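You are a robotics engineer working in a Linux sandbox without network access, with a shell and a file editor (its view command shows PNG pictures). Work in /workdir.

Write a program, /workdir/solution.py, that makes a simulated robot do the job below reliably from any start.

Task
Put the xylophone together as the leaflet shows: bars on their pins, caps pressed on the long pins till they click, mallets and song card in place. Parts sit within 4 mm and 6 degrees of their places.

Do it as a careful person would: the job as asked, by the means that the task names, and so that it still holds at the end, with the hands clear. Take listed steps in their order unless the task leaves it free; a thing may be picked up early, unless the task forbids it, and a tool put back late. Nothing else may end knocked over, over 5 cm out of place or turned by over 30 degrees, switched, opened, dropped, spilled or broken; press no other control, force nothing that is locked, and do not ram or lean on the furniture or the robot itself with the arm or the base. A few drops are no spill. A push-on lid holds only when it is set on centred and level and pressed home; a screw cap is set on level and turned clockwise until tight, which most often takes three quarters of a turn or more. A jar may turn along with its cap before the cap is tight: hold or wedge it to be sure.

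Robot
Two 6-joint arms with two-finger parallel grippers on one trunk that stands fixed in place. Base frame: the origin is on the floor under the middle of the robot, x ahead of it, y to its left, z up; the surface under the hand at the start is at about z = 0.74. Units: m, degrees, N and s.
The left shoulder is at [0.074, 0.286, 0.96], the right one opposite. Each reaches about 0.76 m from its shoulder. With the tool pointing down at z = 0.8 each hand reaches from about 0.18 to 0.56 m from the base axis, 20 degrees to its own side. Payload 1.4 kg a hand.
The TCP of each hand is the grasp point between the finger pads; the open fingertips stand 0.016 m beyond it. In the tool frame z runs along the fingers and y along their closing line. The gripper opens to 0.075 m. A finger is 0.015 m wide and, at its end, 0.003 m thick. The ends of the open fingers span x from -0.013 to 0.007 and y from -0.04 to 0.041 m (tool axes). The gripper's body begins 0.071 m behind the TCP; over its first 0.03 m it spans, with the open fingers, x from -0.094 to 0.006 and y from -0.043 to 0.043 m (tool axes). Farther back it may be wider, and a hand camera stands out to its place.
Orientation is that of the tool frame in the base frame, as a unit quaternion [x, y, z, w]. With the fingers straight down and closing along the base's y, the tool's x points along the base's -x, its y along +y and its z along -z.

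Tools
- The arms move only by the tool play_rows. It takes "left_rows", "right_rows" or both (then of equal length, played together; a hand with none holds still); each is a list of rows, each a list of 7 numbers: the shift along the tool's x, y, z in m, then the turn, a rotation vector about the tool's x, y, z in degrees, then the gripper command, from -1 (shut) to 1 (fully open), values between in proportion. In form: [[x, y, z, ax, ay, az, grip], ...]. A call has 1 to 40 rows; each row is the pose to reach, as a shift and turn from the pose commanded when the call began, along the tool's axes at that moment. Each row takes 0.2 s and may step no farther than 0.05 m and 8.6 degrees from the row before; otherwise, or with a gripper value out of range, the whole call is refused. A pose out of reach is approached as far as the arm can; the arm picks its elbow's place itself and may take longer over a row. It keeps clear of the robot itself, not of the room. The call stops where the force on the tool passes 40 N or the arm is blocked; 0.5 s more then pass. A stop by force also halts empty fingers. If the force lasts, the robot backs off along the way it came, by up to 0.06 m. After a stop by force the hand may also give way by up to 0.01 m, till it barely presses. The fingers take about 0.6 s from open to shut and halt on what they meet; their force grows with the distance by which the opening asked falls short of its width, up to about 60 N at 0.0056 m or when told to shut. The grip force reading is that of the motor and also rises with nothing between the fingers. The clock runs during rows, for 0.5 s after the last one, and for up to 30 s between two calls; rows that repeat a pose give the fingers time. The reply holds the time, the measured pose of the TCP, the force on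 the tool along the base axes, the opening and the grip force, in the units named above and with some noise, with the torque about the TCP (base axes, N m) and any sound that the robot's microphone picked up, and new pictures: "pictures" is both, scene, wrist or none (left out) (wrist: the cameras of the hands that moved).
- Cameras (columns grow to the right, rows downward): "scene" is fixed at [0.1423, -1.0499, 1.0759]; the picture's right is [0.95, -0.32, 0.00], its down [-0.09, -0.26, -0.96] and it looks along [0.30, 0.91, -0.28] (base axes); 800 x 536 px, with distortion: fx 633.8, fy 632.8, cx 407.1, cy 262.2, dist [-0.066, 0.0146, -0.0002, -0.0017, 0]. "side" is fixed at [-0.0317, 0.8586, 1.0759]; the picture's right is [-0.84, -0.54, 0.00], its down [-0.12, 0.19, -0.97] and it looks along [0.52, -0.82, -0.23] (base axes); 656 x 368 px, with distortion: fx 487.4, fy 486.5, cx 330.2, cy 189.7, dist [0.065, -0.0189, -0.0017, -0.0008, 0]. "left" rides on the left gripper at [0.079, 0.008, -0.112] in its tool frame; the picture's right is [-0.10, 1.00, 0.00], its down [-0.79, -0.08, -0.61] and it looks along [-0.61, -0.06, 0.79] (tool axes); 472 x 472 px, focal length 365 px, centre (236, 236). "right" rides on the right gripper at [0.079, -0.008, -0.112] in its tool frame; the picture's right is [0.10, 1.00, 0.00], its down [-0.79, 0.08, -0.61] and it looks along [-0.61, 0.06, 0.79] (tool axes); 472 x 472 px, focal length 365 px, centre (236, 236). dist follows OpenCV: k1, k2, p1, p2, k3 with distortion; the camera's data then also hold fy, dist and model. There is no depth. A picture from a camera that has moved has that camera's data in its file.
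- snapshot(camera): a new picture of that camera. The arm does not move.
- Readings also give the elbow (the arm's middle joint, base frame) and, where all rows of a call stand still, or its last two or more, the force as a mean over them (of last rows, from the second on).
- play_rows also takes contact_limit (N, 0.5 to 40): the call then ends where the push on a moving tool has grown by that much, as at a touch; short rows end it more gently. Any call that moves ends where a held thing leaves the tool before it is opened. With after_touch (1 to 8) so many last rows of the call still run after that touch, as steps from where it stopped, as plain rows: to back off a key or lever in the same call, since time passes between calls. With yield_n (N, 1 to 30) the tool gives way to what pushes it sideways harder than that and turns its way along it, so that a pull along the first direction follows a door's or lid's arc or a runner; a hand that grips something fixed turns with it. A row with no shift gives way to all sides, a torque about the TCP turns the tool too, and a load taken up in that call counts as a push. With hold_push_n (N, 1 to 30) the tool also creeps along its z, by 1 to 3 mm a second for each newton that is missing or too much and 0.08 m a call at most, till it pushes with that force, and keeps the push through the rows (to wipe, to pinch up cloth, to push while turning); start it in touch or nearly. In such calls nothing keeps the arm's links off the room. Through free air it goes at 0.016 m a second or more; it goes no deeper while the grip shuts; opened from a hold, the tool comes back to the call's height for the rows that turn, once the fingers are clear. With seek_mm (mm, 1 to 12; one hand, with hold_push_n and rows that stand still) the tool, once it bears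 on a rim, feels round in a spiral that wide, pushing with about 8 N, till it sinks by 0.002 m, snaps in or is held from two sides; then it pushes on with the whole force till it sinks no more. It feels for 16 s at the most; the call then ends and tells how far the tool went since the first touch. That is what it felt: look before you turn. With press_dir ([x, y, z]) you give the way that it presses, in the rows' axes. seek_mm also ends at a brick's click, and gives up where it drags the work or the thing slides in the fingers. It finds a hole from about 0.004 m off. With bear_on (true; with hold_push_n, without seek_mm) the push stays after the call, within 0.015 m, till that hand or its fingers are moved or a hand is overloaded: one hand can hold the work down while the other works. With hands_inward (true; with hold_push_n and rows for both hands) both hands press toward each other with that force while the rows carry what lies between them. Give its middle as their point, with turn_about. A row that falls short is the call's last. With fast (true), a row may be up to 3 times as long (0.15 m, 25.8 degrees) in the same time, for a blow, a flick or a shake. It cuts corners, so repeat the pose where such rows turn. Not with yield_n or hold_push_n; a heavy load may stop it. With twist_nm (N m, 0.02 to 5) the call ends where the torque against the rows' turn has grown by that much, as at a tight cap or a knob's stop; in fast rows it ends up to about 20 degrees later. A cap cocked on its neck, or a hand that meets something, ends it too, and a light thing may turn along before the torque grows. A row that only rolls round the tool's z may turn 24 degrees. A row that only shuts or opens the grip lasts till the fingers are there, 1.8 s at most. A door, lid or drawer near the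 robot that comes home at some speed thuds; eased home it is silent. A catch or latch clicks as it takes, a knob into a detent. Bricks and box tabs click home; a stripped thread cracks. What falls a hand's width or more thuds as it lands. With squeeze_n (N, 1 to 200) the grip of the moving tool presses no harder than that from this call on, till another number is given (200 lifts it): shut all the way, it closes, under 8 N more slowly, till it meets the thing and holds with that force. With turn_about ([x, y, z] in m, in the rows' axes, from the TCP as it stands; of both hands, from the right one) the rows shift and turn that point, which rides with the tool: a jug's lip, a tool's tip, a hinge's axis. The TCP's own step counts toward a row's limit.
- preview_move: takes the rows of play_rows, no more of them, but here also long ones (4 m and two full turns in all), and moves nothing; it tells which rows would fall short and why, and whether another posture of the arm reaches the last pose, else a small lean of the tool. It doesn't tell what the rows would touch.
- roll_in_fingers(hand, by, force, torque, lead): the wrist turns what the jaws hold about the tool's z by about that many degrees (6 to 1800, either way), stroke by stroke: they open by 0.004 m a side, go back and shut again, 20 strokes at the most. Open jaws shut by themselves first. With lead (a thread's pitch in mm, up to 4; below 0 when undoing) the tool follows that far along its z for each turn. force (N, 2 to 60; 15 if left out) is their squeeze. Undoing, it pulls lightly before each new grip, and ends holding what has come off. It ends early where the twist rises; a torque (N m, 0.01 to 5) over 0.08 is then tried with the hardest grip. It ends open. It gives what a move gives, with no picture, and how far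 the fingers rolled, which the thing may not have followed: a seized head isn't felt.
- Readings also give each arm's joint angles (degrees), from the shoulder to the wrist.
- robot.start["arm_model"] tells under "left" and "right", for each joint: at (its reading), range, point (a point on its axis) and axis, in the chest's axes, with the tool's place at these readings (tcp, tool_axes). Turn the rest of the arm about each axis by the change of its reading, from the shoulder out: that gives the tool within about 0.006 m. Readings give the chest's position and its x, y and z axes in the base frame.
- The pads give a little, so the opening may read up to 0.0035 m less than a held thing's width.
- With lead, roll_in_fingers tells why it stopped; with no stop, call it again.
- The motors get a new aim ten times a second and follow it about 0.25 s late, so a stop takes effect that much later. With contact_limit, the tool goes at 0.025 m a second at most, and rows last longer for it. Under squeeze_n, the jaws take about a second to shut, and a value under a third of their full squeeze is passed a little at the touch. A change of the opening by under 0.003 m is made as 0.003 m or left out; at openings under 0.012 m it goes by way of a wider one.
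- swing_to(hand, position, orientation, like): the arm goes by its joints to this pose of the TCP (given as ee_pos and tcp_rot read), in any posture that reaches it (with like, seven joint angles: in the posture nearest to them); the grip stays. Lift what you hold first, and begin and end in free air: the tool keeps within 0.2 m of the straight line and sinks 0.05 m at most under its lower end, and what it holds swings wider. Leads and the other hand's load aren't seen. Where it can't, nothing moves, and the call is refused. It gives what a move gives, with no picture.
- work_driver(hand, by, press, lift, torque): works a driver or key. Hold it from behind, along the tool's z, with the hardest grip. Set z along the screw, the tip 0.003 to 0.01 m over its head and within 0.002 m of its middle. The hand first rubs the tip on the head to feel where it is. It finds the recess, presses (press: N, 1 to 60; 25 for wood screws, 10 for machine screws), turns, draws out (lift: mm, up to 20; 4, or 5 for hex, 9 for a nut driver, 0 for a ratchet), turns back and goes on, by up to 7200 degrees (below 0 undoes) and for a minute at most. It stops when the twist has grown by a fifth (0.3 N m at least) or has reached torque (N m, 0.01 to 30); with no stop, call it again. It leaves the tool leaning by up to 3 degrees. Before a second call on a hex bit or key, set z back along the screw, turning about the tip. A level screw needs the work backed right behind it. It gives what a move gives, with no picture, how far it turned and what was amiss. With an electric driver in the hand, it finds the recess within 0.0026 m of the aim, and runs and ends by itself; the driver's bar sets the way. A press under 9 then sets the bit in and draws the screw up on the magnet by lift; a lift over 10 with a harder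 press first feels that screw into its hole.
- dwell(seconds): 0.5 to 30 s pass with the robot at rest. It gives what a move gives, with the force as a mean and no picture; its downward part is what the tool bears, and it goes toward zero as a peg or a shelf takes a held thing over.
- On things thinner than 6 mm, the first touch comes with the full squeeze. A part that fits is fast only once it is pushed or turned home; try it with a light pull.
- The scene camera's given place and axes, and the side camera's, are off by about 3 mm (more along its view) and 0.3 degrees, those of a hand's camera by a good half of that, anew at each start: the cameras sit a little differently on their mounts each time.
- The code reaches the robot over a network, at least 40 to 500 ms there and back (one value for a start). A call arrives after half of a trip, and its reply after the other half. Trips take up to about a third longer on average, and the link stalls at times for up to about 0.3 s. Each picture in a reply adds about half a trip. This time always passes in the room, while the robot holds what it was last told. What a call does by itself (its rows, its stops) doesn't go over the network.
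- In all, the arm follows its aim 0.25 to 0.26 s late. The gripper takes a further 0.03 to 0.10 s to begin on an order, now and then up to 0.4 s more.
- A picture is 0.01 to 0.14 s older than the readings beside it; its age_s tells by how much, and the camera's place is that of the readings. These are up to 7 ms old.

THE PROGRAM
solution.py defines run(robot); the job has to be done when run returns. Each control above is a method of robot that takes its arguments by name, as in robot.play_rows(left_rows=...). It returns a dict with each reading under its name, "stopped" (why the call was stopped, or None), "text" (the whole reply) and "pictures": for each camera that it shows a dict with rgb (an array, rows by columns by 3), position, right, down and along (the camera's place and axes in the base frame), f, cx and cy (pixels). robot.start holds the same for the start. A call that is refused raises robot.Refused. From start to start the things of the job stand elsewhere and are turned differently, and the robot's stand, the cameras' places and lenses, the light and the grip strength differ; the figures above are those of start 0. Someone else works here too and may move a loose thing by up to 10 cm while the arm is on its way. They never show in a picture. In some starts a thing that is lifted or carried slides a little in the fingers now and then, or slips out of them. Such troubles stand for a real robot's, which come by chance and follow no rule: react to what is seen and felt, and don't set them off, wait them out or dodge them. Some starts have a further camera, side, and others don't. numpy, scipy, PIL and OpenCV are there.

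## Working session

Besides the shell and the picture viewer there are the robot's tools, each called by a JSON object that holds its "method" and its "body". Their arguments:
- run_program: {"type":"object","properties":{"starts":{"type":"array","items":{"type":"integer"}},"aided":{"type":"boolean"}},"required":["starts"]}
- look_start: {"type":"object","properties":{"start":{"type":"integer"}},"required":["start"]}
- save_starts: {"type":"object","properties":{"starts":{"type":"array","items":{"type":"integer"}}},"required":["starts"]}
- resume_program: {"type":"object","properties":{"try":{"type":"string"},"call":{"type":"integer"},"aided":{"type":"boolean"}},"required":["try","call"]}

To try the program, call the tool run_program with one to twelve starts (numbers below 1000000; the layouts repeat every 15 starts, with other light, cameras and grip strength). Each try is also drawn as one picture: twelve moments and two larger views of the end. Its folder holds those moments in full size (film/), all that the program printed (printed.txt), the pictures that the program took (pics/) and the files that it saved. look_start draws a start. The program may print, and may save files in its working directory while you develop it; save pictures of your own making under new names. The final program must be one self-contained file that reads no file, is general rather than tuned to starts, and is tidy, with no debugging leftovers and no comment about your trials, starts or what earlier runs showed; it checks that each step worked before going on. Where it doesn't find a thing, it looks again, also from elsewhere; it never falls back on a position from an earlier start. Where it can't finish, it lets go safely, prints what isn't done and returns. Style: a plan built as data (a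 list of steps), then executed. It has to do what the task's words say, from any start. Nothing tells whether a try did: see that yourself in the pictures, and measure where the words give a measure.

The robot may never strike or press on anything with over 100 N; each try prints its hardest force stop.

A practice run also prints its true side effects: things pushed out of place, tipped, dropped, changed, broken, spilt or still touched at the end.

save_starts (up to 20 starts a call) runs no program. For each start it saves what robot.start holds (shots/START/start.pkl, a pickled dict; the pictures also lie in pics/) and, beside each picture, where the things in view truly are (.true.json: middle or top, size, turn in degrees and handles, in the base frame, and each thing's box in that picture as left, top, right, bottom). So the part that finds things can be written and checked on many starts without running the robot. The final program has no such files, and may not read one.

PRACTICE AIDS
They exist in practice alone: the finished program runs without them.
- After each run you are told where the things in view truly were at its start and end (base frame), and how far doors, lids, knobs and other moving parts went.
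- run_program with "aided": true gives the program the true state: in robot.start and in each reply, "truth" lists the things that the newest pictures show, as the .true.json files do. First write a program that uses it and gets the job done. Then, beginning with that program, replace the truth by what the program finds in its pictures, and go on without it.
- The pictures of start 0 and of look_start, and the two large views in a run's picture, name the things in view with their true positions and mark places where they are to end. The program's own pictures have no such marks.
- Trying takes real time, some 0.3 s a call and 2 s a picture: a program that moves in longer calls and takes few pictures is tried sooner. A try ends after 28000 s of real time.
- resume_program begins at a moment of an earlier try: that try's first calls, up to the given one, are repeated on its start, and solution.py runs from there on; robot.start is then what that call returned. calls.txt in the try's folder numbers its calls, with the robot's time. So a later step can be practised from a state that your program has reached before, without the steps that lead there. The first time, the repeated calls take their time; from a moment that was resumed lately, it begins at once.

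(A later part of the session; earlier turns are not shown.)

```bash
cd /workdir/dev; cat d_scene.py e_arm.py
```

```text
# ----------------------------------------------------------------------------- finding the things

ON_TABLE = np.array([0.01, 0.01, 0.0003, 0.002, 0.002, 0.1])
RESTING = {"mallet": np.array([0.01, 0.01, 0.008, 0.001, 0.12, 0.1]),
           "cap": np.array([0.005, 0.005, 0.0005, 0.002, 0.002, 0.001]),
           "card": np.array([0.002, 0.0006, 0.0005, 0.035, 0.002, 0.01])}
ASKEW = {"bar": np.array([0.01, 0.01, 0.01, 0.2, 0.15, 0.1]), "mallet": np.array([0.01, 0.01, 0.015, 0.001, 0.15, 0.1])}


def fuse(start, spread, fits, T):
    """The pose that suits all fits best, from T on. It is expected at start, give or take the spread."""
    for scale in (1000.0, 100.0, 20.0):
        H = np.diag(spread ** -2)
        gradient = H @ vector6(inv(start) @ T)
        for fit in fits:
            miss, weight = vector6(inv(fit.T) @ T), fit_weight(fit)
            fit.miss = miss @ weight @ miss
            weight = weight / (1 + fit.miss / scale)
            H, gradient = H + weight, gradient + weight @ miss
        T = T @ step6(-np.linalg.solve(H, gradient))
    return T


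def refine(thing, T, spread, looks, others, first=(12, 6, 3)):
    """The pose near T that suits all pictures best, and the fits that agree with it."""
    start, fits = T, []
    looks = [look for look in looks if norm(look.camera[:3, 3] - T[:3, 3]) < 0.58]
    loose = np.hypot(spread, [0.001] * 3 + [0.003] * 3)
    for reaches in (first, (6, 3)):
        fits = [fit_thing(look, thing, T, loose, reaches, others) for look in looks]
        fits = [fit for fit in fits if fit and fit.share > 0.4 and fit.seen >= 10]
        T = fuse(start, spread, fits, T)
    return T, [fit for fit in fits if fit.miss < 60]


class Scene:
    """All that stands on the table."""

    def __init__(self):
        self.frame, self.card = make_frame(), make_card()
        self.stand, self.rack, self.leaflet = make_stand(), make_rack(), make_leaflet()
        self.bars = [make_bar(i) for i in range(8)]
        self.caps = [make_cap(i) for i in range(8)]
        self.mallets = [make_mallet(i) for i in range(2)]
        self.parts = [*self.bars, *self.caps, *self.mallets, self.card]
        self.things = [self.frame, *self.bars, *self.mallets, self.stand, self.card, self.rack, self.leaflet, *self.caps]

    def known(self, *left_out):
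        return [thing for thing in self.things if thing.T is not None and thing not in left_out]

    def place(self, thing, T):
        """Notes where a thing is. What sits on the frame goes with it."""
        thing.T = T
        for part in self.parts:
            if part.seat is not None:
                part.T = self.frame.T @ part.seat

    def taken(self, things, grow=0.0):
        return np.any([np.zeros(GRID_SHAPE, bool)] + [footprint(t, grow) for t in things if not t.lost], 0)

    def in_front(self, thing):
        """The things that may hide this one."""
        kinds = {"frame": ("bar", "cap", "mallet", "card"), "bar": ("mallet", "card")}.get(thing.kind, ("card",))
        return [t for t in self.known(thing) if t.kind in kinds and not t.lost
                and (t.kind == "mallet" or thing.kind != "frame" or t.seat is not None)]

    def rested(self, mallet, T):
        """A mallet's pose T, let down onto the table and the bars that lie under it."""
        level, along = levelled(T), np.linspace(0, HANDLE_END, 50)
        under, points = np.zeros(len(along), bool), apply(level, np.outer(along, (1, 0, 0)) + 0.005 * UP)
        for bar in self.bars:
            if bar.T is not None:
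                under |= bar.boxes[0].distance(apply(inv(bar.T), points)) < 0
        slopes = np.linspace(-0.2, 0.2, 201)
        balls = (BAR_HEIGHT * under + np.where(along < 0, HANDLE_RADIUS, BALL_RADIUS) - np.outer(slopes, along)).max(1)
        k = np.argmin(balls + slopes * MALLET_BALANCE + 0.02 * np.abs(slopes - T[2, 0]))
        return level @ pose(ry(-np.degrees(slopes[k])), balls[k] * UP)

    def guesses(self, thing, looks, tops, floor=0.0):
        """Likely poses of a thing with their scores, from its pattern as seen from above.

        tops caches the views, and floor is how far over the table the thing is sought.
        """
        def seen(height, *materials):
            if floor + height not in tops:
                tops[floor + height] = TopView(looks, floor + height)
            return tops[floor + height].of(*materials)

        solid = [t for t in self.known(thing) if t.kind in ("frame", "fixture") and not floor]
        allowed = ~self.taken(solid)
        if thing is self.frame:
            bars = [bar for bar in self.bars if bar.seat is not None]
            layers = [(seen(0.011, "warm", "felt", *(COLOURS[bar.index] for bar in bars)), thing.boxes[0], 0.015, 0.5)]
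            layers += [(seen(FELT_TOP, "felt"), box, 0.02, 0.25) for box in thing.boxes[1:3]]
            layers += [(seen(0.045, COLOURS[bar.index]), Box(bar.seat[:3, 3], bar.boxes[0].half, 90), 0.012, 0.2)
                       for bar in bars[:1] + bars[-1:]]
            return search_shape(layers, range(0, 360, 4) if thing.T is None else yaw_of(thing.T) + np.arange(-60, 61, 4))
        if thing.kind == "bar":
            layer = seen(0.008, COLOURS[thing.index])
            layer[~allowed | self.taken(self.mallets)] = 0
            return search_shape([(layer, thing.boxes[0], 0.012, 1.0)], range(0, 180, 6), allowed, 2)
        if thing.kind == "mallet":
            ball, handle = seen(0.014, "red"), seen(0.014, "wood")
            others = self.taken([m for m in self.mallets if m is not thing], 0.003)
            handle[~allowed | others], ball[~allowed | others] = -0.5, -1
            found = search_shape([(ball, Box((0, 0, 0), [0.008] * 3), 0.014, 0.5), (handle, thing.boxes[1], 0.012, 0.5)],
                                 range(0, 360, 4), allowed, 2)
            return [(score, shifted(T, UP * 0.013)) for score, T in found]
        if thing.kind == "cap":
            if "caps" not in tops:
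                tops["caps"] = cv2.GaussianBlur(cap_evidence(looks), (0, 0), 0.8)
            layer = tops["caps"] * ~self.taken(solid + [c for c in self.caps if c is not thing], 0.005)
            layer *= (norm(CELLS - (0.1, 0.1)) < 0.85) & (CELLS[..., 0] > 0.19)
            cell = np.unravel_index(layer.argmax(), GRID_SHAPE)
            return [(3 * layer[cell], flat(*CELLS[cell]))]
        if thing is self.card:
            return [(1.0, shifted(self.stand.T, UP * 0.006))] if self.stand.T is not None else []
        if thing is self.leaflet:
            layer = seen(0.0, "white")
            foot = [(layer, Box((0.01, 0, 0), (0.01, 0.21, 1)), 0, 1.0), (layer, Box((-0.012, 0, 0), (0.01, 0.21, 1)), 0, -0.7)]
            ends = [(layer, Box((0.006, y, 0), (0.006, 0.012, 1)), 0, -0.15) for y in (-0.23, 0.23)]
            return search_shape(foot + ends, range(-12, 13, 2), (CELLS[..., 0] > 0.55) & (CELLS[..., 0] < 0.84))
        layer = seen(0.008, "warm")
        layer[self.taken(self.known(thing), 0.004)] = -0.5
        allowed &= norm(CELLS - (0.3, 0.1)) < 0.7
        return search_shape([(layer, thing.boxes[0], 0.015, 1.0)], range(0, 180, 4), allowed, 2)

    def locate(self, thing, looks, tops=None):
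        """Looks for a thing anywhere in these pictures. Sets its pose and tells whether it was found."""
        found, before, tops = [], thing.T, {} if tops is None else tops
        if thing is self.card:
            self.locate(self.stand, looks, tops)
        for score, T in self.guesses(thing, looks, tops):
            if score > 0.25 and not thing.outlines:
                found.append((score, T))
            elif score > 0.25:
                self.place(thing, T)
                T, fits = refine(thing, T, RESTING.get(thing.kind, ON_TABLE), looks, self.in_front(thing))
                if fits and thing.kind == "mallet":
                    T, fits = refine(thing, self.rested(thing, T), ON_TABLE, looks, self.in_front(thing))
                found += [(score * sum(fit.seen * fit.share for fit in fits), T)] * bool(fits)
        thing.score = [round(s) for s, _ in found]  # dev
        self.place(thing, max(found, key=lambda pair: pair[0])[1] if found else before)
        thing.lost = not found
        return bool(found)

    def locate_fallen(self, thing, looks):
        """Looks for a thing on the table and, if it is a bar or a mallet, also askew on others. Tells whether it was found."""
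        def support(T, fits):
            return sum(fit.seen * fit.share for fit in fits) * (len(fits) > 1) * (1 - 0.2 * np.arccos(min(T[2, 2], 1)))

        self.locate(thing, looks)
        if thing.kind in ASKEW:
            tops, others = {}, self.in_front(thing)
            best = 40 if thing.lost else max(40, 1.2 * support(*refine(thing, thing.T, ON_TABLE, looks, others)))
            note('flat', thing.lost, round(best))
            for floor in (0.01, 0.03, 0.05):
                for score, T in self.guesses(thing, looks, tops, floor):
                    T = refine(thing, shifted(T, floor * UP), ASKEW[thing.kind], looks, others, (24, 12, 6))[0]
                    T, fits = refine(thing, T, ASKEW[thing.kind], looks, others)
                    note('askew', floor, round(score, 2), mm(T), round(support(T, fits)), [fs(f) for f in fits])
                    if score > 0.2 and support(T, fits) > best:
                        best, thing.T, thing.lost = support(T, fits), T, False
        return not thing.lost

    def calibrate_roughly(self, arms, looks):
        """A first calibration, on the bars that single pictures show whole."""
        fits = []
        for bar in self.bars[1:]:
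            own = [fit for look in looks for fit in first_bar_fits(look, [bar])]
            if own:
                places = np.array([fit.T[:2, 3] for fit in own])
                middle = own[np.argmin(norm(places[:, None] - places).sum(1))].T
                bar.T = flat(*middle[:2, 3], yaw_of(middle))
                for fit in own:
                    if abs(wrap(yaw_of(fit.T) - yaw_of(middle))) > 90:
                        half_turn = pose(rz(180))
                        fit.in_camera = fit.in_camera @ half_turn
                        fit.information = adjoint(half_turn) @ fit.information @ adjoint(half_turn)
                fits += [fit for fit in own if norm(fit.T[:2, 3] - middle[:2, 3]) < 0.1]
        self.adjust(arms, looks, fits)

    def calibrate_finely(self, arms, looks):
        """Calibrates on all that the pictures show of the frame and the bars."""
        for reaches, size in (((14, 7, 4), 0.01), ((5, 3), 0.004)):
            fits = [fit_thing(look, thing, thing.T, [size] * 3 + [3 * size] * 3, reaches, self.in_front(thing))
                    for look in looks for thing in [self.frame] + self.bars
                    if thing.T is not None and norm(thing.T[:3, 3] - look.camera[:3, 3]) < 0.55]
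            self.adjust(arms, looks, [fit for fit in fits if fit and fit.share > 0.5 and fit.seen > 20])

    def adjust(self, arms, looks, fits):
        self.fits = fits  # dev
        calibrate(arms, fits)
        for look in looks:
            look.camera = look.arm.camera(look.q, look.slack)

    def sketch(self, arms, looks):
        """Calibrates the arms roughly and finds about where the frame and the bars are."""
        for arm in arms:
            balance_colours(arm, looks)
        self.calibrate_roughly(arms, looks)
        tops = {}
        for thing in [self.frame] + self.bars:
            score, T = self.guesses(thing, looks, tops)[0]
            thing.T, thing.lost = (T, False) if score > 0.25 else (None, True)

    def locate_all(self, looks, held=()):
        """Finds anew all things that are not held and do not sit on the frame."""
        things = [t for t in (self.frame, self.leaflet, *self.mallets, *self.bars, self.rack, self.card, *self.caps)
                  if t.seat is None and t not in held]
        tops = {}
        for thing in things:
            thing.lost |= thing.kind in ("cap", "mallet")
        for thing in things:
            self.locate(thing, looks, tops)

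# ----------------------------------------------------------------------------- moving an arm

FRICTION = np.array([0.38, 0.34, 0.7, 0.8, 0.7, 0.7])
DROOP = np.array([0.0, 0.15, 0.15, 0.0, 0.0, 0.0])
RUN_UP = np.array([0.7, 0.8, 1.0, 1.3, 1.0, 1.0])
SHOULDER = np.eye(6)[1]
FINE_JOINTS = [0, 1, 3, 5]


class Setback(Exception):
    """A step did not go as planned."""


class Arm(ArmModel):
    """One arm. q is what its joints read, aim is what they were last told; it has the thing held at the pose hold.

    first_hold is how the thing was taken.
    """

    def __init__(self, robot, hand):
        super().__init__(hand)
        self.robot, self.grip, self.held, self.hold, self.first_hold = robot, 1.0, None, None, None
        self.q = self.aim = np.delete(robot.start[hand + "_joint angles"], 2)
        self.in_step, self.heard = False, ""
        self.read(robot.start)

    def read(self, reply):
        q = np.delete(reply[self.hand + "_joint angles"], 2)
        J = np.radians(jacobian(self.hand, q)[:3])
        q = q + J.T @ np.linalg.solve(J @ J.T + 6e-6 * np.eye(3), reply[self.hand + "_ee_pos"] - forward(self.hand, q)[:3, 3])
        self.slack, self.q = np.clip(self.slack + (q - self.q) / 0.5, -1, 1), q
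        self.reply, self.opening = reply, reply[self.hand + "_opening"]
        self.heard += str(reply.get("heard") or "")

    @property
    def T(self):
        return self.tool(self.q, self.slack)

    def look(self):
        return Look(self, self.robot.snapshot(camera=self.hand)["pictures"][self.hand], self.opening)

    def swing(self, q):
        """Goes to these joint angles whatever the aim was, which also makes the aim known."""
        T = forward(self.hand, q)
        self.read(self.robot.swing_to(hand=self.hand, position=T[:3, 3].tolist(), like=np.insert(q, 2, 0).tolist(),
                                      orientation=Rot.from_matrix(T[:3, :3]).as_quat().tolist()))
        self.aim, self.in_step = q, not self.reply["stopped"]

    def rows_between(self, a, b):
        move = jacobian(self.hand, (a + b) / 2) @ np.radians(b - a)
        return max(norm(move[:3]) / 0.036, np.degrees(norm(move[3:])) / 7, np.abs(b - a).max() / 7)

    def play(self, path, **options):
        """Takes the aim through these joint angles, in a row each or more."""
        aims = [self.aim]
        for q in path:
            aims += list(np.linspace(aims[-1], q, int(self.rows_between(aims[-1], q)) + 2)[1:])
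        for first in range(1, len(aims), 22):
            origin, part = inv(forward(self.hand, self.aim)), aims[first:first + 22]
            moves = [vector6(origin @ forward(self.hand, q)) for q in part]
            rows = [[*move[:3].tolist(), *np.degrees(move[3:]).tolist(), self.grip] for move in moves]
            self.read(self.robot.play_rows(**{self.hand + "_rows": rows}, **options))
            short = re.search(r"out of reach\D*(\d+)", self.reply["text"])
            self.aim = self.q if self.reply["stopped"] else aims[first + int(short[1]) - 2] if short else part[-1]
            if self.reply["stopped"] or short:
                self.in_step = False
                raise Setback(f"the {self.hand} arm was stopped: {self.reply['stopped'] or 'out of reach'}")

    def aim_for(self, q, way=0.0, force=(0, 0, 0), torque=(0, 0, 0)):
        """The aim at which the joints, coming this way, rest at q while the tool pushes with this force."""
        friction = FRICTION + 0.1 * SHOULDER * np.abs(gravity_torque(self.hand, q))
        load = jacobian(self.hand, q).T @ np.r_[force, torque]
        return q + friction * np.clip(way, -1, 1) - DROOP + np.degrees(load / STIFFNESS)

    def follow(self, corners):
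        """Goes through these joint angles at an even pace, easing in and out."""
        corners = np.array([self.q, *corners])
        marks = np.r_[0, np.cumsum([self.rows_between(a, b) + 1e-6 for a, b in zip(corners, corners[1:])])]
        pace = np.r_[0.5, np.ones(int(marks[-1] / 0.85)), 0.5, 0.2]
        points = np.array([np.interp(np.r_[0, np.cumsum(pace)] / pace.sum() * marks[-1], marks, c) for c in corners.T]).T
        ways = np.diff(points, axis=0) / pace[:, None] / 0.3
        self.play([self.aim_for(q, way) for q, way in zip(points[1:], ways)])

    def glide(self, T, force=(0, 0, 0), torque=(0, 0, 0), step=0.008, rest=1):
        """Moves the tool straight to the pose T."""
        start, goal = self.T, self.angles(T, self.slack)
        if not margin(goal) > 0:
            raise Setback(f"the {self.hand} arm cannot reach there")
        move = vector6(inv(start) @ T)
        shares = np.linspace(0, 1, int(max(norm(move[:3]) / step, norm(move[3:]) / 0.05)) + 2)
        points = [self.angles(start @ step6(move * s), self.slack) for s in shares]
        aims = [self.aim_for(q, (goal - self.q) / 0.4, force, torque) for q in points if margin(q) > 0]
        self.play(aims + aims[-1:] * rest)

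    def grips(self, thing):
        return 0.5 * WIDTH[thing.kind] - 0.0005 < self.opening < WIDTH[thing.kind] + 0.004

    def rise(self, height):
        self.glide(self.raised(self.T, height), step=0.012, rest=0)

    def raised(self, T, height, pull=0.0):
        """The pose T lifted, and drawn toward the shoulder as far as it takes to be in reach."""
        inward = unit((PAN_AXIS[self.hand] - T[:3, 3]) * (1, 1, 0))
        for extra in np.arange(0, 0.2, 0.005):
            lifted = shifted(T, UP * height + inward * (pull + extra))
            if self.angles(lifted)[2] > min(40, self.angles(T)[2]):
                break
        return lifted

    def set_grip(self, opening, **options):
        """Opens or shuts the fingers while the joints stay at ease."""
        self.grip = float(np.clip(opening / 0.0375 - 1, -1, 1))
        self.play([self.aim_for(self.q)] * 4, **options)

    def landing(self, T, point, turn_tolerance=0.0):
        """What the fine joints lack for the tool to head about as in T, with this point of it where T has it.

        Also gives by how much the point would miss, sideways, and the heading, if only the shoulder went on.
        """
        now = self.T
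        J = np.radians(jacobian(self.hand, self.q + self.bend(self.q, self.slack)))
        J = np.r_[J[:3] + np.cross(J[3:].T, now[:3, :3] @ point).T, J[5:]][:, FINE_JOINTS]
        miss = np.r_[apply(T, point) - apply(now, point), rotvec(T[:3, :3] @ now[:3, :3].T)[2]]
        lack = np.zeros(6)
        lack[FINE_JOINTS] = np.linalg.solve(J, miss * (1, 1, 1, abs(miss[3]) > np.radians(turn_tolerance)))
        miss = miss - J[:, 1] * miss[2] / J[2, 1]
        return lack, norm(miss[:2]), abs(np.degrees(miss[3])), np.abs(lack[FINE_JOINTS]) * norm(J[:2].T)

    def poise(self, T, point, tolerance, turn_tolerance=2.0, gap=0.7):
        """Trims the joints till lowering the shoulder, by about gap degrees, will land the tool's point as in T.

        The joints stick and slip, so each trim takes a run-up, and is tried till it comes out close enough.
        Tells whether they were free to move.
        """
        bias = np.zeros(6)
        for attempt in range(14):
            lack, miss, turn, shares = self.landing(T, point, 0.7 * turn_tolerance)
            blocked = np.abs(bias).max() > 1.1
            if blocked or miss < tolerance * (1 + 0.05 * attempt) and turn < turn_tolerance and lack[1] > 0.25:
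                break
            lack[1] -= gap
            moving = np.zeros(6, bool)
            moving[FINE_JOINTS] = (shares[0] > 0.6 * tolerance, abs(lack[1]) > gap - 0.25,
                                   shares[2] > 0.6 * tolerance, turn > 0.7 * turn_tolerance)
            moving[3] |= not moving.any()
            goal = self.q + lack * moving
            back = np.minimum(goal - RUN_UP * moving, self.q)
            end = self.aim_for(goal + bias * moving, 1.0 * moving)
            self.play([self.aim_for(back, -1.0 * (back < self.q))] * 2 + [self.aim_for(back, 1.0 * moving), end, end])
            bias += 0.4 * np.clip(goal - self.q, -0.6, 0.6) * moving
        if attempt > 3: note('poise', attempt, round(miss * 1e3, 2), round(turn, 2), lack.round(2), bias.round(2))
        return not blocked

    def lower(self, degrees, force=0.0):
        """Turns the shoulder alone, which takes the tool down; what it meets there gets about this force."""
        load = np.degrees(-force * jacobian(self.hand, self.q)[2, 1] / STIFFNESS[1])
        first, last = (self.aim_for(self.q + SHOULDER * d, SHOULDER) for d in (0, degrees + load))
        self.play([*np.linspace(first, last, int((degrees + load) / 0.4) + 2), last])
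```

```bash
cd /workdir/dev; cat f_plan.py
```

```text
# ----------------------------------------------------------------------------- planning grasps and paths

WIDTH = {"bar": BAR_WIDTH, "cap": 2 * CAP_RADIUS, "mallet": 2 * HANDLE_RADIUS, "card": 2 * CARD_HALF[1], "frame": 0.016}
TURNS = {kind: np.array([pose(rz(a)) for a in range(0, 360, step)])
         for kind, step in (("bar", 180), ("cap", 15), ("mallet", 360), ("card", 180), ("frame", 360))}
# How far the table reaches to the right and to the left at least.
TABLE_SPAN = (-0.4, 0.63)
SIDE_GAPS = (0.012, 0.008, 0.0045, 0.003)
PARK = {hand: pose(tool_rot(30 * s, 0), (0.27, 0.45 * s, 0.98)) for hand, s in SIDE.items()}
TRUNK = Thing("trunk", "fixture", [Box((0, 0, 0.826), (0.18, 0.45, 0.045)), Box((0, 0, 1.2), (0.07, 0.07, 0.4))]
              + [Box(p - 0.03 * UP, (0.06, 0.06, 0.09)) for p in PAN_AXIS.values()])
TRUNK.T = np.eye(4)


@lru_cache(maxsize=32)
def hand_spheres(opening):
    """Spheres, as centre and radius in the tool frame, that stand for the fingers, the gripper and the wrist."""
    rows = [(0.088, 0, -0.122, 0.021), (0.055, 0, -0.115, 0.018), (0.025, 0, -0.11, 0.018)]
    rows += [(-0.044, 0, z, 0.045) for z in (-0.12, -0.16, -0.2, -0.24)]
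    rows += [(x, y, -0.08, 0.018) for x in np.linspace(-0.078, -0.01, 4) for y in (-0.03, 0, 0.03)]
    for z in (0.016, 0.011, 0.005, -0.002, -0.01, -0.02, -0.03, -0.041, -0.052):
        back = np.interp(z, (-0.052, -0.03, 0.016), (-0.094, -0.05, -0.006))
        thick = np.interp(z, (-0.06, -0.008, 0.016), (0.029, 0.008, 0.003))
        rows += [(x, s * (opening / 2 + y), z, 0) for x in np.linspace(back, 0.006, 3 + (z < 0) + (z < -0.025))
                 for y in (0, thick) for s in (-1, 1)]
    return np.array(rows, float)


def thing_spheres(thing, T=np.eye(4)):
    """Points all over a thing, as spheres without radius; of the frame, over its board."""
    points = [apply(box.T, np.stack(np.meshgrid(*[np.linspace(-h, h, int(h / 0.005) + 2) for h in box.half]), -1).reshape(-1, 3))
              for box in thing.boxes[:1 if thing.kind == "frame" else None]]
    return np.pad(apply(T, np.concatenate(points)), ((0, 0), (0, 1)))


def gaps(spheres, poses, things, limit=0.025):
    """The distance, up to the limit, from the spheres in each pose to each thing and, last, to the table."""
    P = np.einsum("nij,mj->nmi", poses[:, :3, :3], spheres[:, :3]) + poses[:, None, :3, 3]
    result = np.full((len(poses), len(things) + 1), limit)
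    result[:, -1] = np.minimum((P[..., 2] - spheres[:, 3]).min(1) - TABLE, limit)
    low, high = (P - spheres[:, 3:]).min(1), (P + spheres[:, 3:]).max(1)
    for k, thing in enumerate(things):
        corners = apply(thing.T, np.concatenate([box.corners for box in thing.boxes]))
        least, most = corners.min(0) - limit, corners.max(0) + limit
        rows = np.flatnonzero(((high > least) & (low < most)).all(1))
        n, m = np.nonzero(((P[rows] + spheres[:, 3:] > least) & (P[rows] - spheres[:, 3:] < most)).all(-1))
        if len(n):
            local = apply(inv(thing.T), P[rows[n], m])
            np.minimum.at(result[:, k], rows[n], np.min([box.distance(local) for box in thing.boxes], 0) - spheres[m, 3])
    return result


def lifted(poses, heights):
    """The poses at each of these heights above themselves."""
    return np.concatenate([poses + np.outer((0, 0, h, 0), (0, 0, 0, 1)) for h in heights])


def fingertip_pose(point, heading, tilt):
    """The tool pose whose lowest fingertip edge is as high as the point, with the middle of the pads over it."""
    R = tool_rot(heading, tilt)
    middle = R @ (0.006 * tilt / 45, 0, 0.016)
    lowest = min((R @ (x, 0, 0.016))[2] for x in (-0.006, 0.006))
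    return pose(R, np.array(point) - (middle[0], middle[1], lowest))


def lowest_tip(R):
    """The lowest point of the shut fingertips, in the tool frame."""
    corners = np.array([(x, y, 0.016) for x in (-0.006, 0.006) for y in (-0.003, 0.003)])
    return corners[corners @ R[2] < (corners @ R[2]).min() + 0.0005].mean(0)


class Grasps:
    """The ways to hold a thing: tool poses in its axes, how awkward each is, and which suit fine work."""

    def __init__(self, thing):
        if thing.kind == "bar":
            spots = [((x * thing.boxes[0].half[0], 0, 0.0015), 0, 2 * x * x) for x in (0, -0.3, 0.3, -0.6, 0.6, -0.88, 0.88)]
        elif thing.kind == "cap":
            spots = [((0, 0, 0.0025), 0, 0)]
        elif thing.kind == "mallet":
            spots = [((x, 0, -0.004), heading, 200 * (x + 0.065) ** 2) for heading in (0, 180)
                     for x in (-0.033, -0.05, -0.065, -0.08, -0.1, -0.13)]
        elif thing.kind == "card":
            spots = [((x, 0, 0.048), 0, 400 * x * x) for x in (0, -0.02, 0.02, -0.038, 0.038)]
        else:
            spots = [(apply(rail.T, (u, 0, -0.003)), yaw_of(rail.T) + heading, 0) for rail in thing.boxes[1:3]
                     for u in np.linspace(-0.12, 0.12, 7) for heading in (0, 180)]
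            spots += [((u, CRADLES_V, 0.017), heading, 0) for u in CRADLES_U for heading in (-90, 90)]
            spots += [(SLOT + (u, 0, 0.003), heading, 1) for u in (-0.025, 0.025) for heading in (0, 180)]
        rows = [(fingertip_pose(point, heading, tilt), cost + ((tilt - 8) / 25) ** 2, tilt)
                for point, heading, cost in spots for tilt in (-20, -10, 0, 10, 20, 30, 38, 45, 51)]
        self.poses, self.cost, tilt = map(np.array, zip(*rows))
        self.fine_cost = np.where((tilt <= 30) & (self.cost < 2) | (thing.kind == "card"), self.cost, np.inf)


class Move:
    """One carry: the arm takes the thing, turned by turn, with the tool at grasp, and brings it to the goal."""

    def __init__(self, arm, thing, grasp, turn, goal, opening, cost):
        self.arm, self.thing, self.grasp, self.turn, self.goal = arm, thing, grasp, turn, goal
        self.opening, self.cost = opening, cost
        self.poses, self.path = np.array([thing.T @ turn, goal]) @ grasp, goal[None]


class Stroke:
    """The shut fingertips draw a thing over the table: the tool goes through poses, and the thing along its path."""

    def __init__(self, arm, thing, poses, path, hooked):
        self.arm, self.thing, self.poses, self.path, self.hooked = arm, thing, poses, path, hooked
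        self.opening = 0.0


def ways_to_draw(thing, inward):
    """Paths on which a thing can be drawn nearer, each with the tracks that a fingertip may take, and whether it hooks.

    Hooked from behind one end, a mallet swings round its other end, and a bar partly so.
    Pressed on a hole or a rim, a thing slides along.
    """
    T, box, swing, ways = thing.T, thing.boxes[-1], 1.0 if thing.kind == "mallet" else 0.55, []
    ends = [apply(T @ box.T, (s * (box.half[0] - 0.015), 0, 0)) for s in (-1, 1)]
    for end, pivot in (ends, ends[::-1]) if thing.kind != "cap" else ():
        across = unit(np.cross(UP, end - pivot))
        sense = np.sign(across @ inward)
        tips = [(end - sense * across * (box.half[1] + d)) * (1, 1, 0) + TABLE * UP for d in (0.012, 0.018, 0.026)]
        for angles in (sense * np.arange(0, last + 1, 10) for last in (30, 40, 50, 60, 70)):
            path = [pose(rz(swing * a), pivot + rz(a) @ (end - pivot)) @ shifted(T, -end) for a in angles]
            ways.append((path, [[pivot + rz(a) @ (tip - pivot) for a in angles] for tip in tips], True))
    for way in [rz(a) @ inward for a in range(-105, 106, 15)] if thing.kind != "mallet" else ():
        tips = ([apply(T, CAP_HEIGHT * UP) - 0.009 * inward] * int(way @ inward > 0.45) if thing.kind == "cap"
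                else [apply(T, (x * box.half[0], 0, BAR_HEIGHT)) - 0.001 * way for x in (-0.56, 0.56)])
        for steps in (np.outer(np.arange(0, last, 0.01), way) for last in (0.035, 0.055, 0.085, 0.125)):
            ways += [([shifted(T, step) for step in steps], [tip + steps for tip in tips], False)] * bool(tips)
    return [(np.array(path), np.array(tracks), hooked) for path, tracks, hooked in ways]


class Planner:
    """home is where the frame is to go, if it has yet to.

    reserved marks table cells to keep free, blocked those where something unseen was met.
    shunned lists the moves that have failed, so that another try goes about it in another way.
    """

    def __init__(self, scene, arms):
        self.scene, self.arms, self.home = scene, arms, None
        self.grasps = {thing: Grasps(thing) for thing in scene.things if thing.kind in WIDTH}
        self.reserved, self.blocked, self.shunned = np.zeros(GRID_SHAPE, bool), np.zeros(GRID_SHAPE, bool), []

    def obstacles(self, *left_out):
        return self.scene.known(*left_out) + [TRUNK]

    def goal_of(self, thing, place=None):
        return (self.scene.frame.T if self.home is None else self.home) @ seat_of(thing, place)

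    def strain(self, arm, poses):
        """How awkward these tool poses are for an arm; infinite where it cannot take them."""
        q = inverse(arm.hand, inv(arm.foot()) @ poses) - arm.bend(np.array([0, 50, 65, 45, 90, 0.0]), 0.0)
        room, elbow = margin(q), np.nan_to_num(q[..., 2])
        cost = ramp(room, 20, 5) + 3 * ramp(elbow, 65, 30) ** 2 + 3 * ramp(elbow, 42, 30)
        cost += ((np.nan_to_num(q[..., 4]) - 90) / 60) ** 2
        cost += 2 * ramp(poses[..., 0, 3], 0.28, 0.2) * (poses[..., 2, 3] < 0.85)
        for T in (T for move in self.shunned if move.arm is arm for T in move.poses[[0, -1]]):
            cost += 0.6 * (norm((poses - T)[..., :3, 3]) < 0.012) * (norm((poses - T)[..., :3, :3]).max(-1) < 0.15)
        return np.where((room > 5) & (elbow > 30) & (poses[..., 1, 3] * SIDE[arm.hand] > -0.25), cost, np.inf)

    def reach(self, arm, thing, T):
        """The strain of each grasp on a thing at T, or at a stack of poses, for each of its like turns."""
        return self.strain(arm, (T[..., None, :, :] @ TURNS[thing.kind])[..., None, :, :] @ self.grasps[thing].poses)

    def room(self, thing, poses, others):
        """For tool poses at a thing: the best opening, and the gaps that it leaves to each obstacle.

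        The fingertips may touch the table, or what a mallet lies on.
        """
        found, heights = [], (0.0035 * (thing.kind == "mallet"), 0.012, 0.03)
        for side in SIDE_GAPS:
            near = gaps(hand_spheres(WIDTH[thing.kind] + 2 * side), lifted(poses, heights), others, side)
            near = near.reshape(3, len(poses), -1).min(0)
            near[:, -1] = np.where(near[:, -1] > -0.001, side, near[:, -1])
            found.append(near)
        best = np.argmax(np.min(found, -1) - 1e-6 * np.arange(len(found))[:, None], 0)
        return WIDTH[thing.kind] + 2 * np.array(SIDE_GAPS)[best], np.array(found)[best, np.arange(len(poses))]

    def can_press(self, arm, T):
        """Whether the aim that presses hard at this tool pose stays off the trunk, as the arm demands."""
        aim = arm.aim_for(arm.angles(T), force=(0, 0, -28))
        return gaps(hand_spheres(WIDTH["cap"]), forward(arm.hand, aim)[None], [TRUNK])[0, 0] > -0.008

    def options(self, arm, thing, T, others):
        """For each grasp on a thing at T: its cost with the best turn, that turn, and the opening."""
        cost = self.reach(arm, thing, T)
        openings, ok = np.zeros(cost.shape), np.isfinite(cost)
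        if ok.any():
            poses = (T @ TURNS[thing.kind])[:, None] @ self.grasps[thing].poses
            openings[ok], near = self.room(thing, poses[ok], others)
            camera = poses[ok][:, 2] @ (0.088, 0, -0.122, 1) - TABLE
            fits = (near > [0.0005 if t.loose else 0.002 for t in others] + [0.002]).all(1) & (camera > 0.027)
            cost[ok] += np.where(fits, 5 * ramp(near.min(1), 0.009, 0) ** 2, np.inf)
            if thing.kind == "cap" and T[2, 3] > TABLE + FELT_TOP and T[0, 3] < 0.34:
                cost[ok] += [0 if self.can_press(arm, tool) else np.inf for tool in poses[ok]]
        best = cost.argmin(0)
        return cost.min(0), TURNS[thing.kind][best], openings[best, np.arange(len(best))]

    def lying_on(self, thing):
        def height(t):
            return (t.T @ t.boxes[-1].T)[2, 3]

        loose = [t for t in self.scene.known(thing) if t.loose and not t.lost and height(t) > height(thing)]
        near = gaps(thing_spheres(thing), lifted(thing.T[None], np.arange(0.006, 0.03, 0.003)), loose, 0.001).min(0)
        return [t for t, gap in zip(loose, near) if gap < -0.0025]

    def carry(self, thing, goal, costs=None, others=None, start=None):
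        """The best single carry to the goal, or None. Without other costs for the grasps, it is one for fine work."""
        costs, start = self.grasps[thing].fine_cost if costs is None else costs, thing.T if start is None else start
        others, moves = others or self.obstacles(thing), []
        for arm in self.arms:
            if np.isfinite(self.reach(arm, thing, start).min(0) + self.reach(arm, thing, goal).min(0) + costs).any():
                (take, turn, opening), (put, end, _) = (self.options(arm, thing, T, others) for T in (start, goal))
                k = np.argmin(take + put + costs)
                moves.append(Move(arm, thing, self.grasps[thing].poses[k], turn[k], goal @ end[k], opening[k],
                                  take[k] + put[k] + costs[k]))
        return min((move for move in moves if np.isfinite(move.cost)), key=lambda move: move.cost, default=None)

    def free_spots(self, thing, others):
        """Poses in which the thing could lie on the table, and what the lack of room costs at each."""
        free = ~(self.scene.taken(others) | self.reserved | self.blocked)
        room = cv2.distanceTransform(np.uint8(free), cv2.DIST_L2, 5) * CELL
        lying = pose(ry(-2), (0.066, 0, BALL_RADIUS)) if thing.kind == "mallet" else np.eye(4)
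        yaws = {"bar": range(0, 180, 30), "mallet": range(0, 360, 30)}.get(thing.kind, (0,))
        spots = np.array([flat(x, y, yaw) @ lying for x in np.arange(0.24, 0.6, 0.025)
                          for y in np.arange(*TABLE_SPAN, 0.025) for yaw in yaws])
        points = np.einsum("nij,mj->nmi", spots[:, :2, :3], thing_spheres(thing)[:, :3]) + spots[:, None, :2, 3]
        cells = np.clip(np.round((points - GRID_ORIGIN) / CELL).astype(int), 0, np.array(GRID_SHAPE[::-1]) - 1)
        room = room[cells[..., 1], cells[..., 0]].min(1)
        ok = (room > 0.012) & (points[..., 1].min(1) > -0.43) & (points[..., 0].min(1) > 0.19)
        return spots[ok], 3 * ramp(room[ok], 0.045, 0.012) ** 2

    def relay(self, thing, goal, others):
        """A carry to a free spot from which one more carry takes the thing to its goal, or None.

        For a thing that must leave its place, or is hard to take there, any spot that is easy to reach will do.
        """
        grasps, (spots, cramp) = self.grasps[thing], self.free_spots(thing, others)
        here, first, second, ease = [], [], [], []
        for arm in self.arms:
            there = self.reach(arm, thing, spots).min(1)
            here.append(grasps.cost + self.options(arm, thing, thing.T, others)[0])
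            first.append((there + here[-1]).min(1))
            second.append((there + grasps.fine_cost + self.options(arm, thing, goal, others)[0]).min(1))
            ease.append((there + grasps.cost).min(1))
        cost = np.min(first, 0) + cramp + 2 * norm(spots[:, :2, 3] - thing.T[:2, 3])
        must = (footprint(thing) & self.reserved).any() or np.min(here) > 2
        for onward, costs in ((True, cost + np.min(second, 0)), (False, cost + np.min(ease, 0)))[:1 + must]:
            ranks = np.unique(np.geomspace(1, np.isfinite(costs).sum() + 1, 80).astype(int))[:-1] - 1
            for k in np.argsort(costs)[ranks]:
                if not onward or self.carry(thing, goal, None, others, spots[k]):
                    move = self.carry(thing, spots[k], grasps.cost, others)
                    if move:
                        return move
        return None

    def direct(self, thing, goal):
        """The carry that takes a thing to its goal, or None; also None if a stop on the way makes it much easier."""
        move = None if self.lying_on(thing) else self.carry(thing, goal)
        first = move and move.cost > 5 and thing.loose and self.relay(thing, goal, self.obstacles(thing))
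        second = first and self.carry(thing, goal, start=first.goal)
        return None if second and max(first.cost, second.cost) < move.cost - 2 else move

    def leeway(self, arm, goals):
        """For each of these poses of the thing in the hand, the hand's gap to other things; -1 if it cannot get there."""
        poses = goals @ inv(arm.hold)
        near = self.room(arm.held, poses, self.obstacles(arm.held))[1][:, :-1].min(1)
        return np.where(np.isfinite(self.strain(arm, poses)), near, -1)

    def set_down(self, arm):
        """A free spot for the thing in the hand, however it is held."""
        thing = arm.held
        spots, cramp = self.free_spots(thing, self.obstacles(thing))
        spots, cramp = (spots[:, None] @ TURNS[thing.kind]).reshape(-1, 4, 4), np.repeat(cramp, len(TURNS[thing.kind]))
        poses = spots @ inv(arm.hold)
        best = spots[np.argsort(self.strain(arm, poses) + cramp + 5 * norm((poses - arm.T)[:, :2, 3]))[:200]]
        return best[np.argmax(np.minimum(self.leeway(arm, best), 0.008))]

    def hardness(self, thing, T, others):
        """How hard it is to take a thing at T; where that cannot be done, it grows with the way still to go."""
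        cost = min((self.options(arm, thing, T, others)[0] + self.grasps[thing].cost).min() for arm in self.arms)
        ways = (np.array(list(PAN_AXIS.values()))[:, None] - apply(T, thing.boxes[-1].corners)).reshape(-1, 3) * (1, 1, 0)
        way = ways[np.argmin(norm(ways))]
        ahead = np.array([shifted(T, d * unit(way)) for d in (0.025, 0.05, 0.075)])
        barred = gaps(thing_spheres(thing), ahead, [t for t in others if not t.loose])[:, :-1].min(1) < 0.008
        return min(cost, 100 * norm(way) + 4 * barred.sum())

    def rake(self, thing, others, crowded=False):
        """A stroke that makes a thing easier to take and keeps clear of the others, or None.

        Loose things count as a hindrance to taking it only where it is crowded.
        """
        arm = min(self.arms, key=lambda arm: norm(PAN_AXIS[arm.hand] - thing.T[:3, 3]))
        inward = unit((PAN_AXIS[arm.hand] - thing.T[:3, 3]) * (1, 1, 0))
        fixed, body, hand = [t for t in others if crowded or not t.loose], thing_spheres(thing), hand_spheres(0)
        now, ways = self.hardness(thing, thing.T, fixed), []
        span = [*TABLE_SPAN, *(t.T[1, 3] for t in self.scene.known())]
        for path, tracks, hooked in ways_to_draw(thing, inward) if now > 20 else ():
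            near = gaps(body, path, others, 0.015)[:, :-1]
            if (near >= np.minimum(near[0] - 0.001, 0.008)).all() and min(span) <= path[-1, 1, 3] <= max(span):
                then = self.hardness(thing, path[-1], fixed)
                cost = then + 0.15 * len(path) + 100 * (0.015 - near[-1].min()) + 3 * hooked
                ways += [(cost, path, tracks, hooked)] * int(then < now - 2)
        bearing = np.degrees(np.arctan2(-inward[1], -inward[0]))
        tilts = (58, 62, 65) if thing.kind == "cap" else (20, 32, 43, 50, 58, 65)
        least = [-0.007 if crowded and t is self.scene.leaflet else 0.006 for t in others]
        for _, path, tracks, hooked in sorted(ways, key=lambda way: way[0]):
            shapes = [(tool_rot(bearing + turn, tilt) @ rz(s * roll), abs(turn) / 50 + tilt / 30 + roll / 60)
                      for turn in (0, -25, 25) for tilt in tilts for s in (-1, 1)
                      for roll in ((90,) if thing.kind == "cap" else (0, 40, 70) if hooked else (40, 70))]
            poses = np.array([[pose(R, point - R @ lowest_tip(R)) for point in track] for track in tracks for R, _ in shapes])
            cost = self.strain(arm, poses).max(1) + np.tile([cost for _, cost in shapes], len(tracks))
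            for k in np.argsort(cost)[:np.isfinite(cost).sum()]:
                if ((gaps(hand, poses[k], others)[:, :-1] > least).all() and gaps(hand[hand[:, 2] < -0.04], poses[k], []).min() > 0.007
                        and (not hooked or gaps(hand, poses[k, :1], [thing])[0, 0] > 0.003)):
                    return Stroke(arm, thing, poses[k], path, hooked)
        return None

    def advance(self, thing, goal, waiting=()):
        """The next move toward having a thing where one carry takes it to its goal. What is in the way goes first."""
        others = self.obstacles(thing)
        loose = [t for t in others if t.loose and t not in waiting]
        fixed = [t for t in others if t not in loose]
        needed, in_the_way = footprint(thing, 0.04), self.lying_on(thing)
        if not in_the_way:
            move = thing.loose and (self.relay(thing, goal, others) or self.rake(thing, others))
            if move:
                return move
            move = self.carry(thing, goal, None, fixed) or thing.loose and (self.relay(thing, goal, fixed) or self.rake(thing, fixed))
            if not move:
                return None
            near = np.r_[gaps(hand_spheres(move.opening), move.poses, loose), gaps(thing_spheres(thing), move.path, loose)]
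            in_the_way = [loose[k] for k in np.argsort(near.min(0)[:-1]) if near[:, k].min() < 0.015]
            needed |= np.any([footprint(thing, 0.02, T) for T in move.path]
                             + [norm(CELLS - apply(T, (0.04, 0, -0.06))[:2]) < 0.08 for T in move.poses], 0)
        before, self.reserved = self.reserved, self.reserved | needed
        moves = (self.advance(t, self.goal_of(t), (*waiting, thing)) for t in in_the_way if t not in waiting)
        move = next(filter(None, moves), None)
        self.reserved = before
        return move

    def loosen(self, thing, goal):
        """The last resort for a thing that others hem in: it is taken from under them, or they are drawn apart."""
        loose = [t for t in self.scene.known() if t.loose]
        near = gaps(thing_spheres(thing), thing.T[None], loose)[0, :-1]
        strokes = (self.rake(loose[k], self.obstacles(loose[k]), True) for k in np.argsort(near) if near[k] < 0.02)
        return thing.loose and self.relay(thing, goal, self.obstacles(thing)) or next(filter(None, strokes), None)

    def next_move(self, wishes):
        """A move toward one of these wishes, each a thing and its goal, or None."""
        moves = (plan(thing, goal) for plan in (self.advance, self.loosen) for thing, goal in wishes)
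        return next(filter(None, moves), None)

    def tow(self, goal):
        """A carry that slides the frame to the goal by a rail, a cradle or the slot, pulling as nearly in line as can be."""
        frame = self.scene.frame
        way, places = unit(goal[:3, 3] - frame.T[:3, 3]) @ frame.T[:3, :3], self.grasps[frame].poses[:, :3, 3]
        costs = self.grasps[frame].fine_cost + 30 * np.abs(np.cross(places, way)[:, 2]) - 5 * places @ way
        others = self.obstacles(frame)
        _, near = self.room(frame, frame.T @ self.grasps[frame].poses, others)
        return self.carry(frame, goal, np.where(near.min(1) > 0.002, costs, np.inf), [t for t in others if t.seat is None])

    def best_home(self):
        """Where the frame should stand for the arms to work on all of it, and the path there."""
        frame, card, others = self.scene.frame, self.scene.card, self.obstacles(self.scene.frame)
        poses = np.array([frame.T] + [pose(frame.T[:3, :3], (x, y, TABLE))
                                      for x in np.arange(0.31, 0.56, 0.02) for y in np.arange(-0.16, 0.3, 0.02)])
        distance = norm(poses[:, :2, 3] - frame.T[:2, 3])
        cost = 25 * distance + 3 * (distance > 0)
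        for thing in self.scene.parts:
            if thing.seat is None and thing.T is not None:
                cost += 15 * ramp((poses @ seat_of(thing))[:, 0, 3], 0.26, 0.22) * (thing.kind != "mallet")
                there = np.array([self.reach(arm, thing, poses @ seat_of(thing)).min(1) + self.grasps[thing].fine_cost
                                  for arm in self.arms])
                if thing.kind == "card":
                    here = np.array([self.options(arm, thing, thing.T, self.obstacles(thing))[0] for arm in self.arms])
                    cost += 2 * np.minimum((there + here[:, None]).min((0, 2)), 30)
                else:
                    own = np.argmin([norm(PAN_AXIS[arm.hand] - thing.T[:3, 3]) for arm in self.arms])
                    cost += np.minimum(np.minimum(there[own], there[1 - own] + 2 * (thing.kind == "bar")).min(1), 25)
        others = [t for t in others if t.seat is None]
        loose, board = np.array([t.loose for t in others]), thing_spheres(frame)[::3]

        def hitch(T):
            fixed = [t for t in others if not t.loose and t is not card]
            return 20 * (card in others and not self.carry(card, T @ seat_of(card), None, fixed))

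        best = (cost[0] + hitch(poses[0]), poses[:1])
        for k in np.argsort(cost):
            if cost[k] < best[0]:
                path = np.linspace(frame.T, poses[k], int(distance[k] / 0.025) + 2)
                near = gaps(board, path, others)[:, :-1]
                touched = (near < np.minimum(near[0] - 0.002, 0.02)).any(0)
                total = cost[k] + 2 * touched.sum() + hitch(poses[k])
                if not touched[~loose].any() and total < best[0] and self.tow(poses[k]):
                    best = (total, path)
        return best[1]

    def route(self, arm, goal):
        """The corners, in joint angles, of the lowest path to the goal that keeps well clear of all things."""
        spheres = hand_spheres(max(arm.opening, 0.0375 * (arm.grip + 1)))
        if arm.held:
            spheres = np.r_[spheres, thing_spheres(arm.held, arm.hold)]
        ends, others, routes = (arm.T, arm.tool(goal)), self.obstacles(arm.held), []
        for level, pull in ((0, 0), (0.82, 0), (0.84, 0), (0.86, 0), (0.89, 0), (0.86, 0.07), (0.89, 0.07), (0.93, 0),
                            (0.93, 0.07), (0.93, 0.15), (0.98, 0.15), (0.95, -0.07)):
            tops = [arm.raised(T, max(level - T[2, 3], 0), 0.0) for T in ends]
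            corners = [arm.q] + [arm.angles(T) for T in (tops[0], *(arm.raised(T, 0, pull) for T in tops), tops[1])] + [goal]
            if not margin(np.array(corners[1:-1])).min() > 0:
                continue
            poses = np.array([arm.tool(q) for a, b in zip(corners, corners[1:])
                              for q in np.linspace(a, b, int(2.5 * arm.rows_between(a, b)) + 2)[1:]])
            from_ends = np.min([norm((poses - T)[:, :2, 3]) + 0.1 * norm((poses - T)[:, :3, 0]) for T in ends], 0)
            spare = (gaps(spheres, poses, others).min(1) - np.minimum(0.016, from_ends)).min()
            routes.append((min(spare, 0), -len(routes), corners[1:]))
            if spare >= 0:
                break
        if not routes or max(routes)[0] < -0.012:
            raise Setback(f"the {arm.hand} arm finds no free path")
        return max(routes)[2]
```

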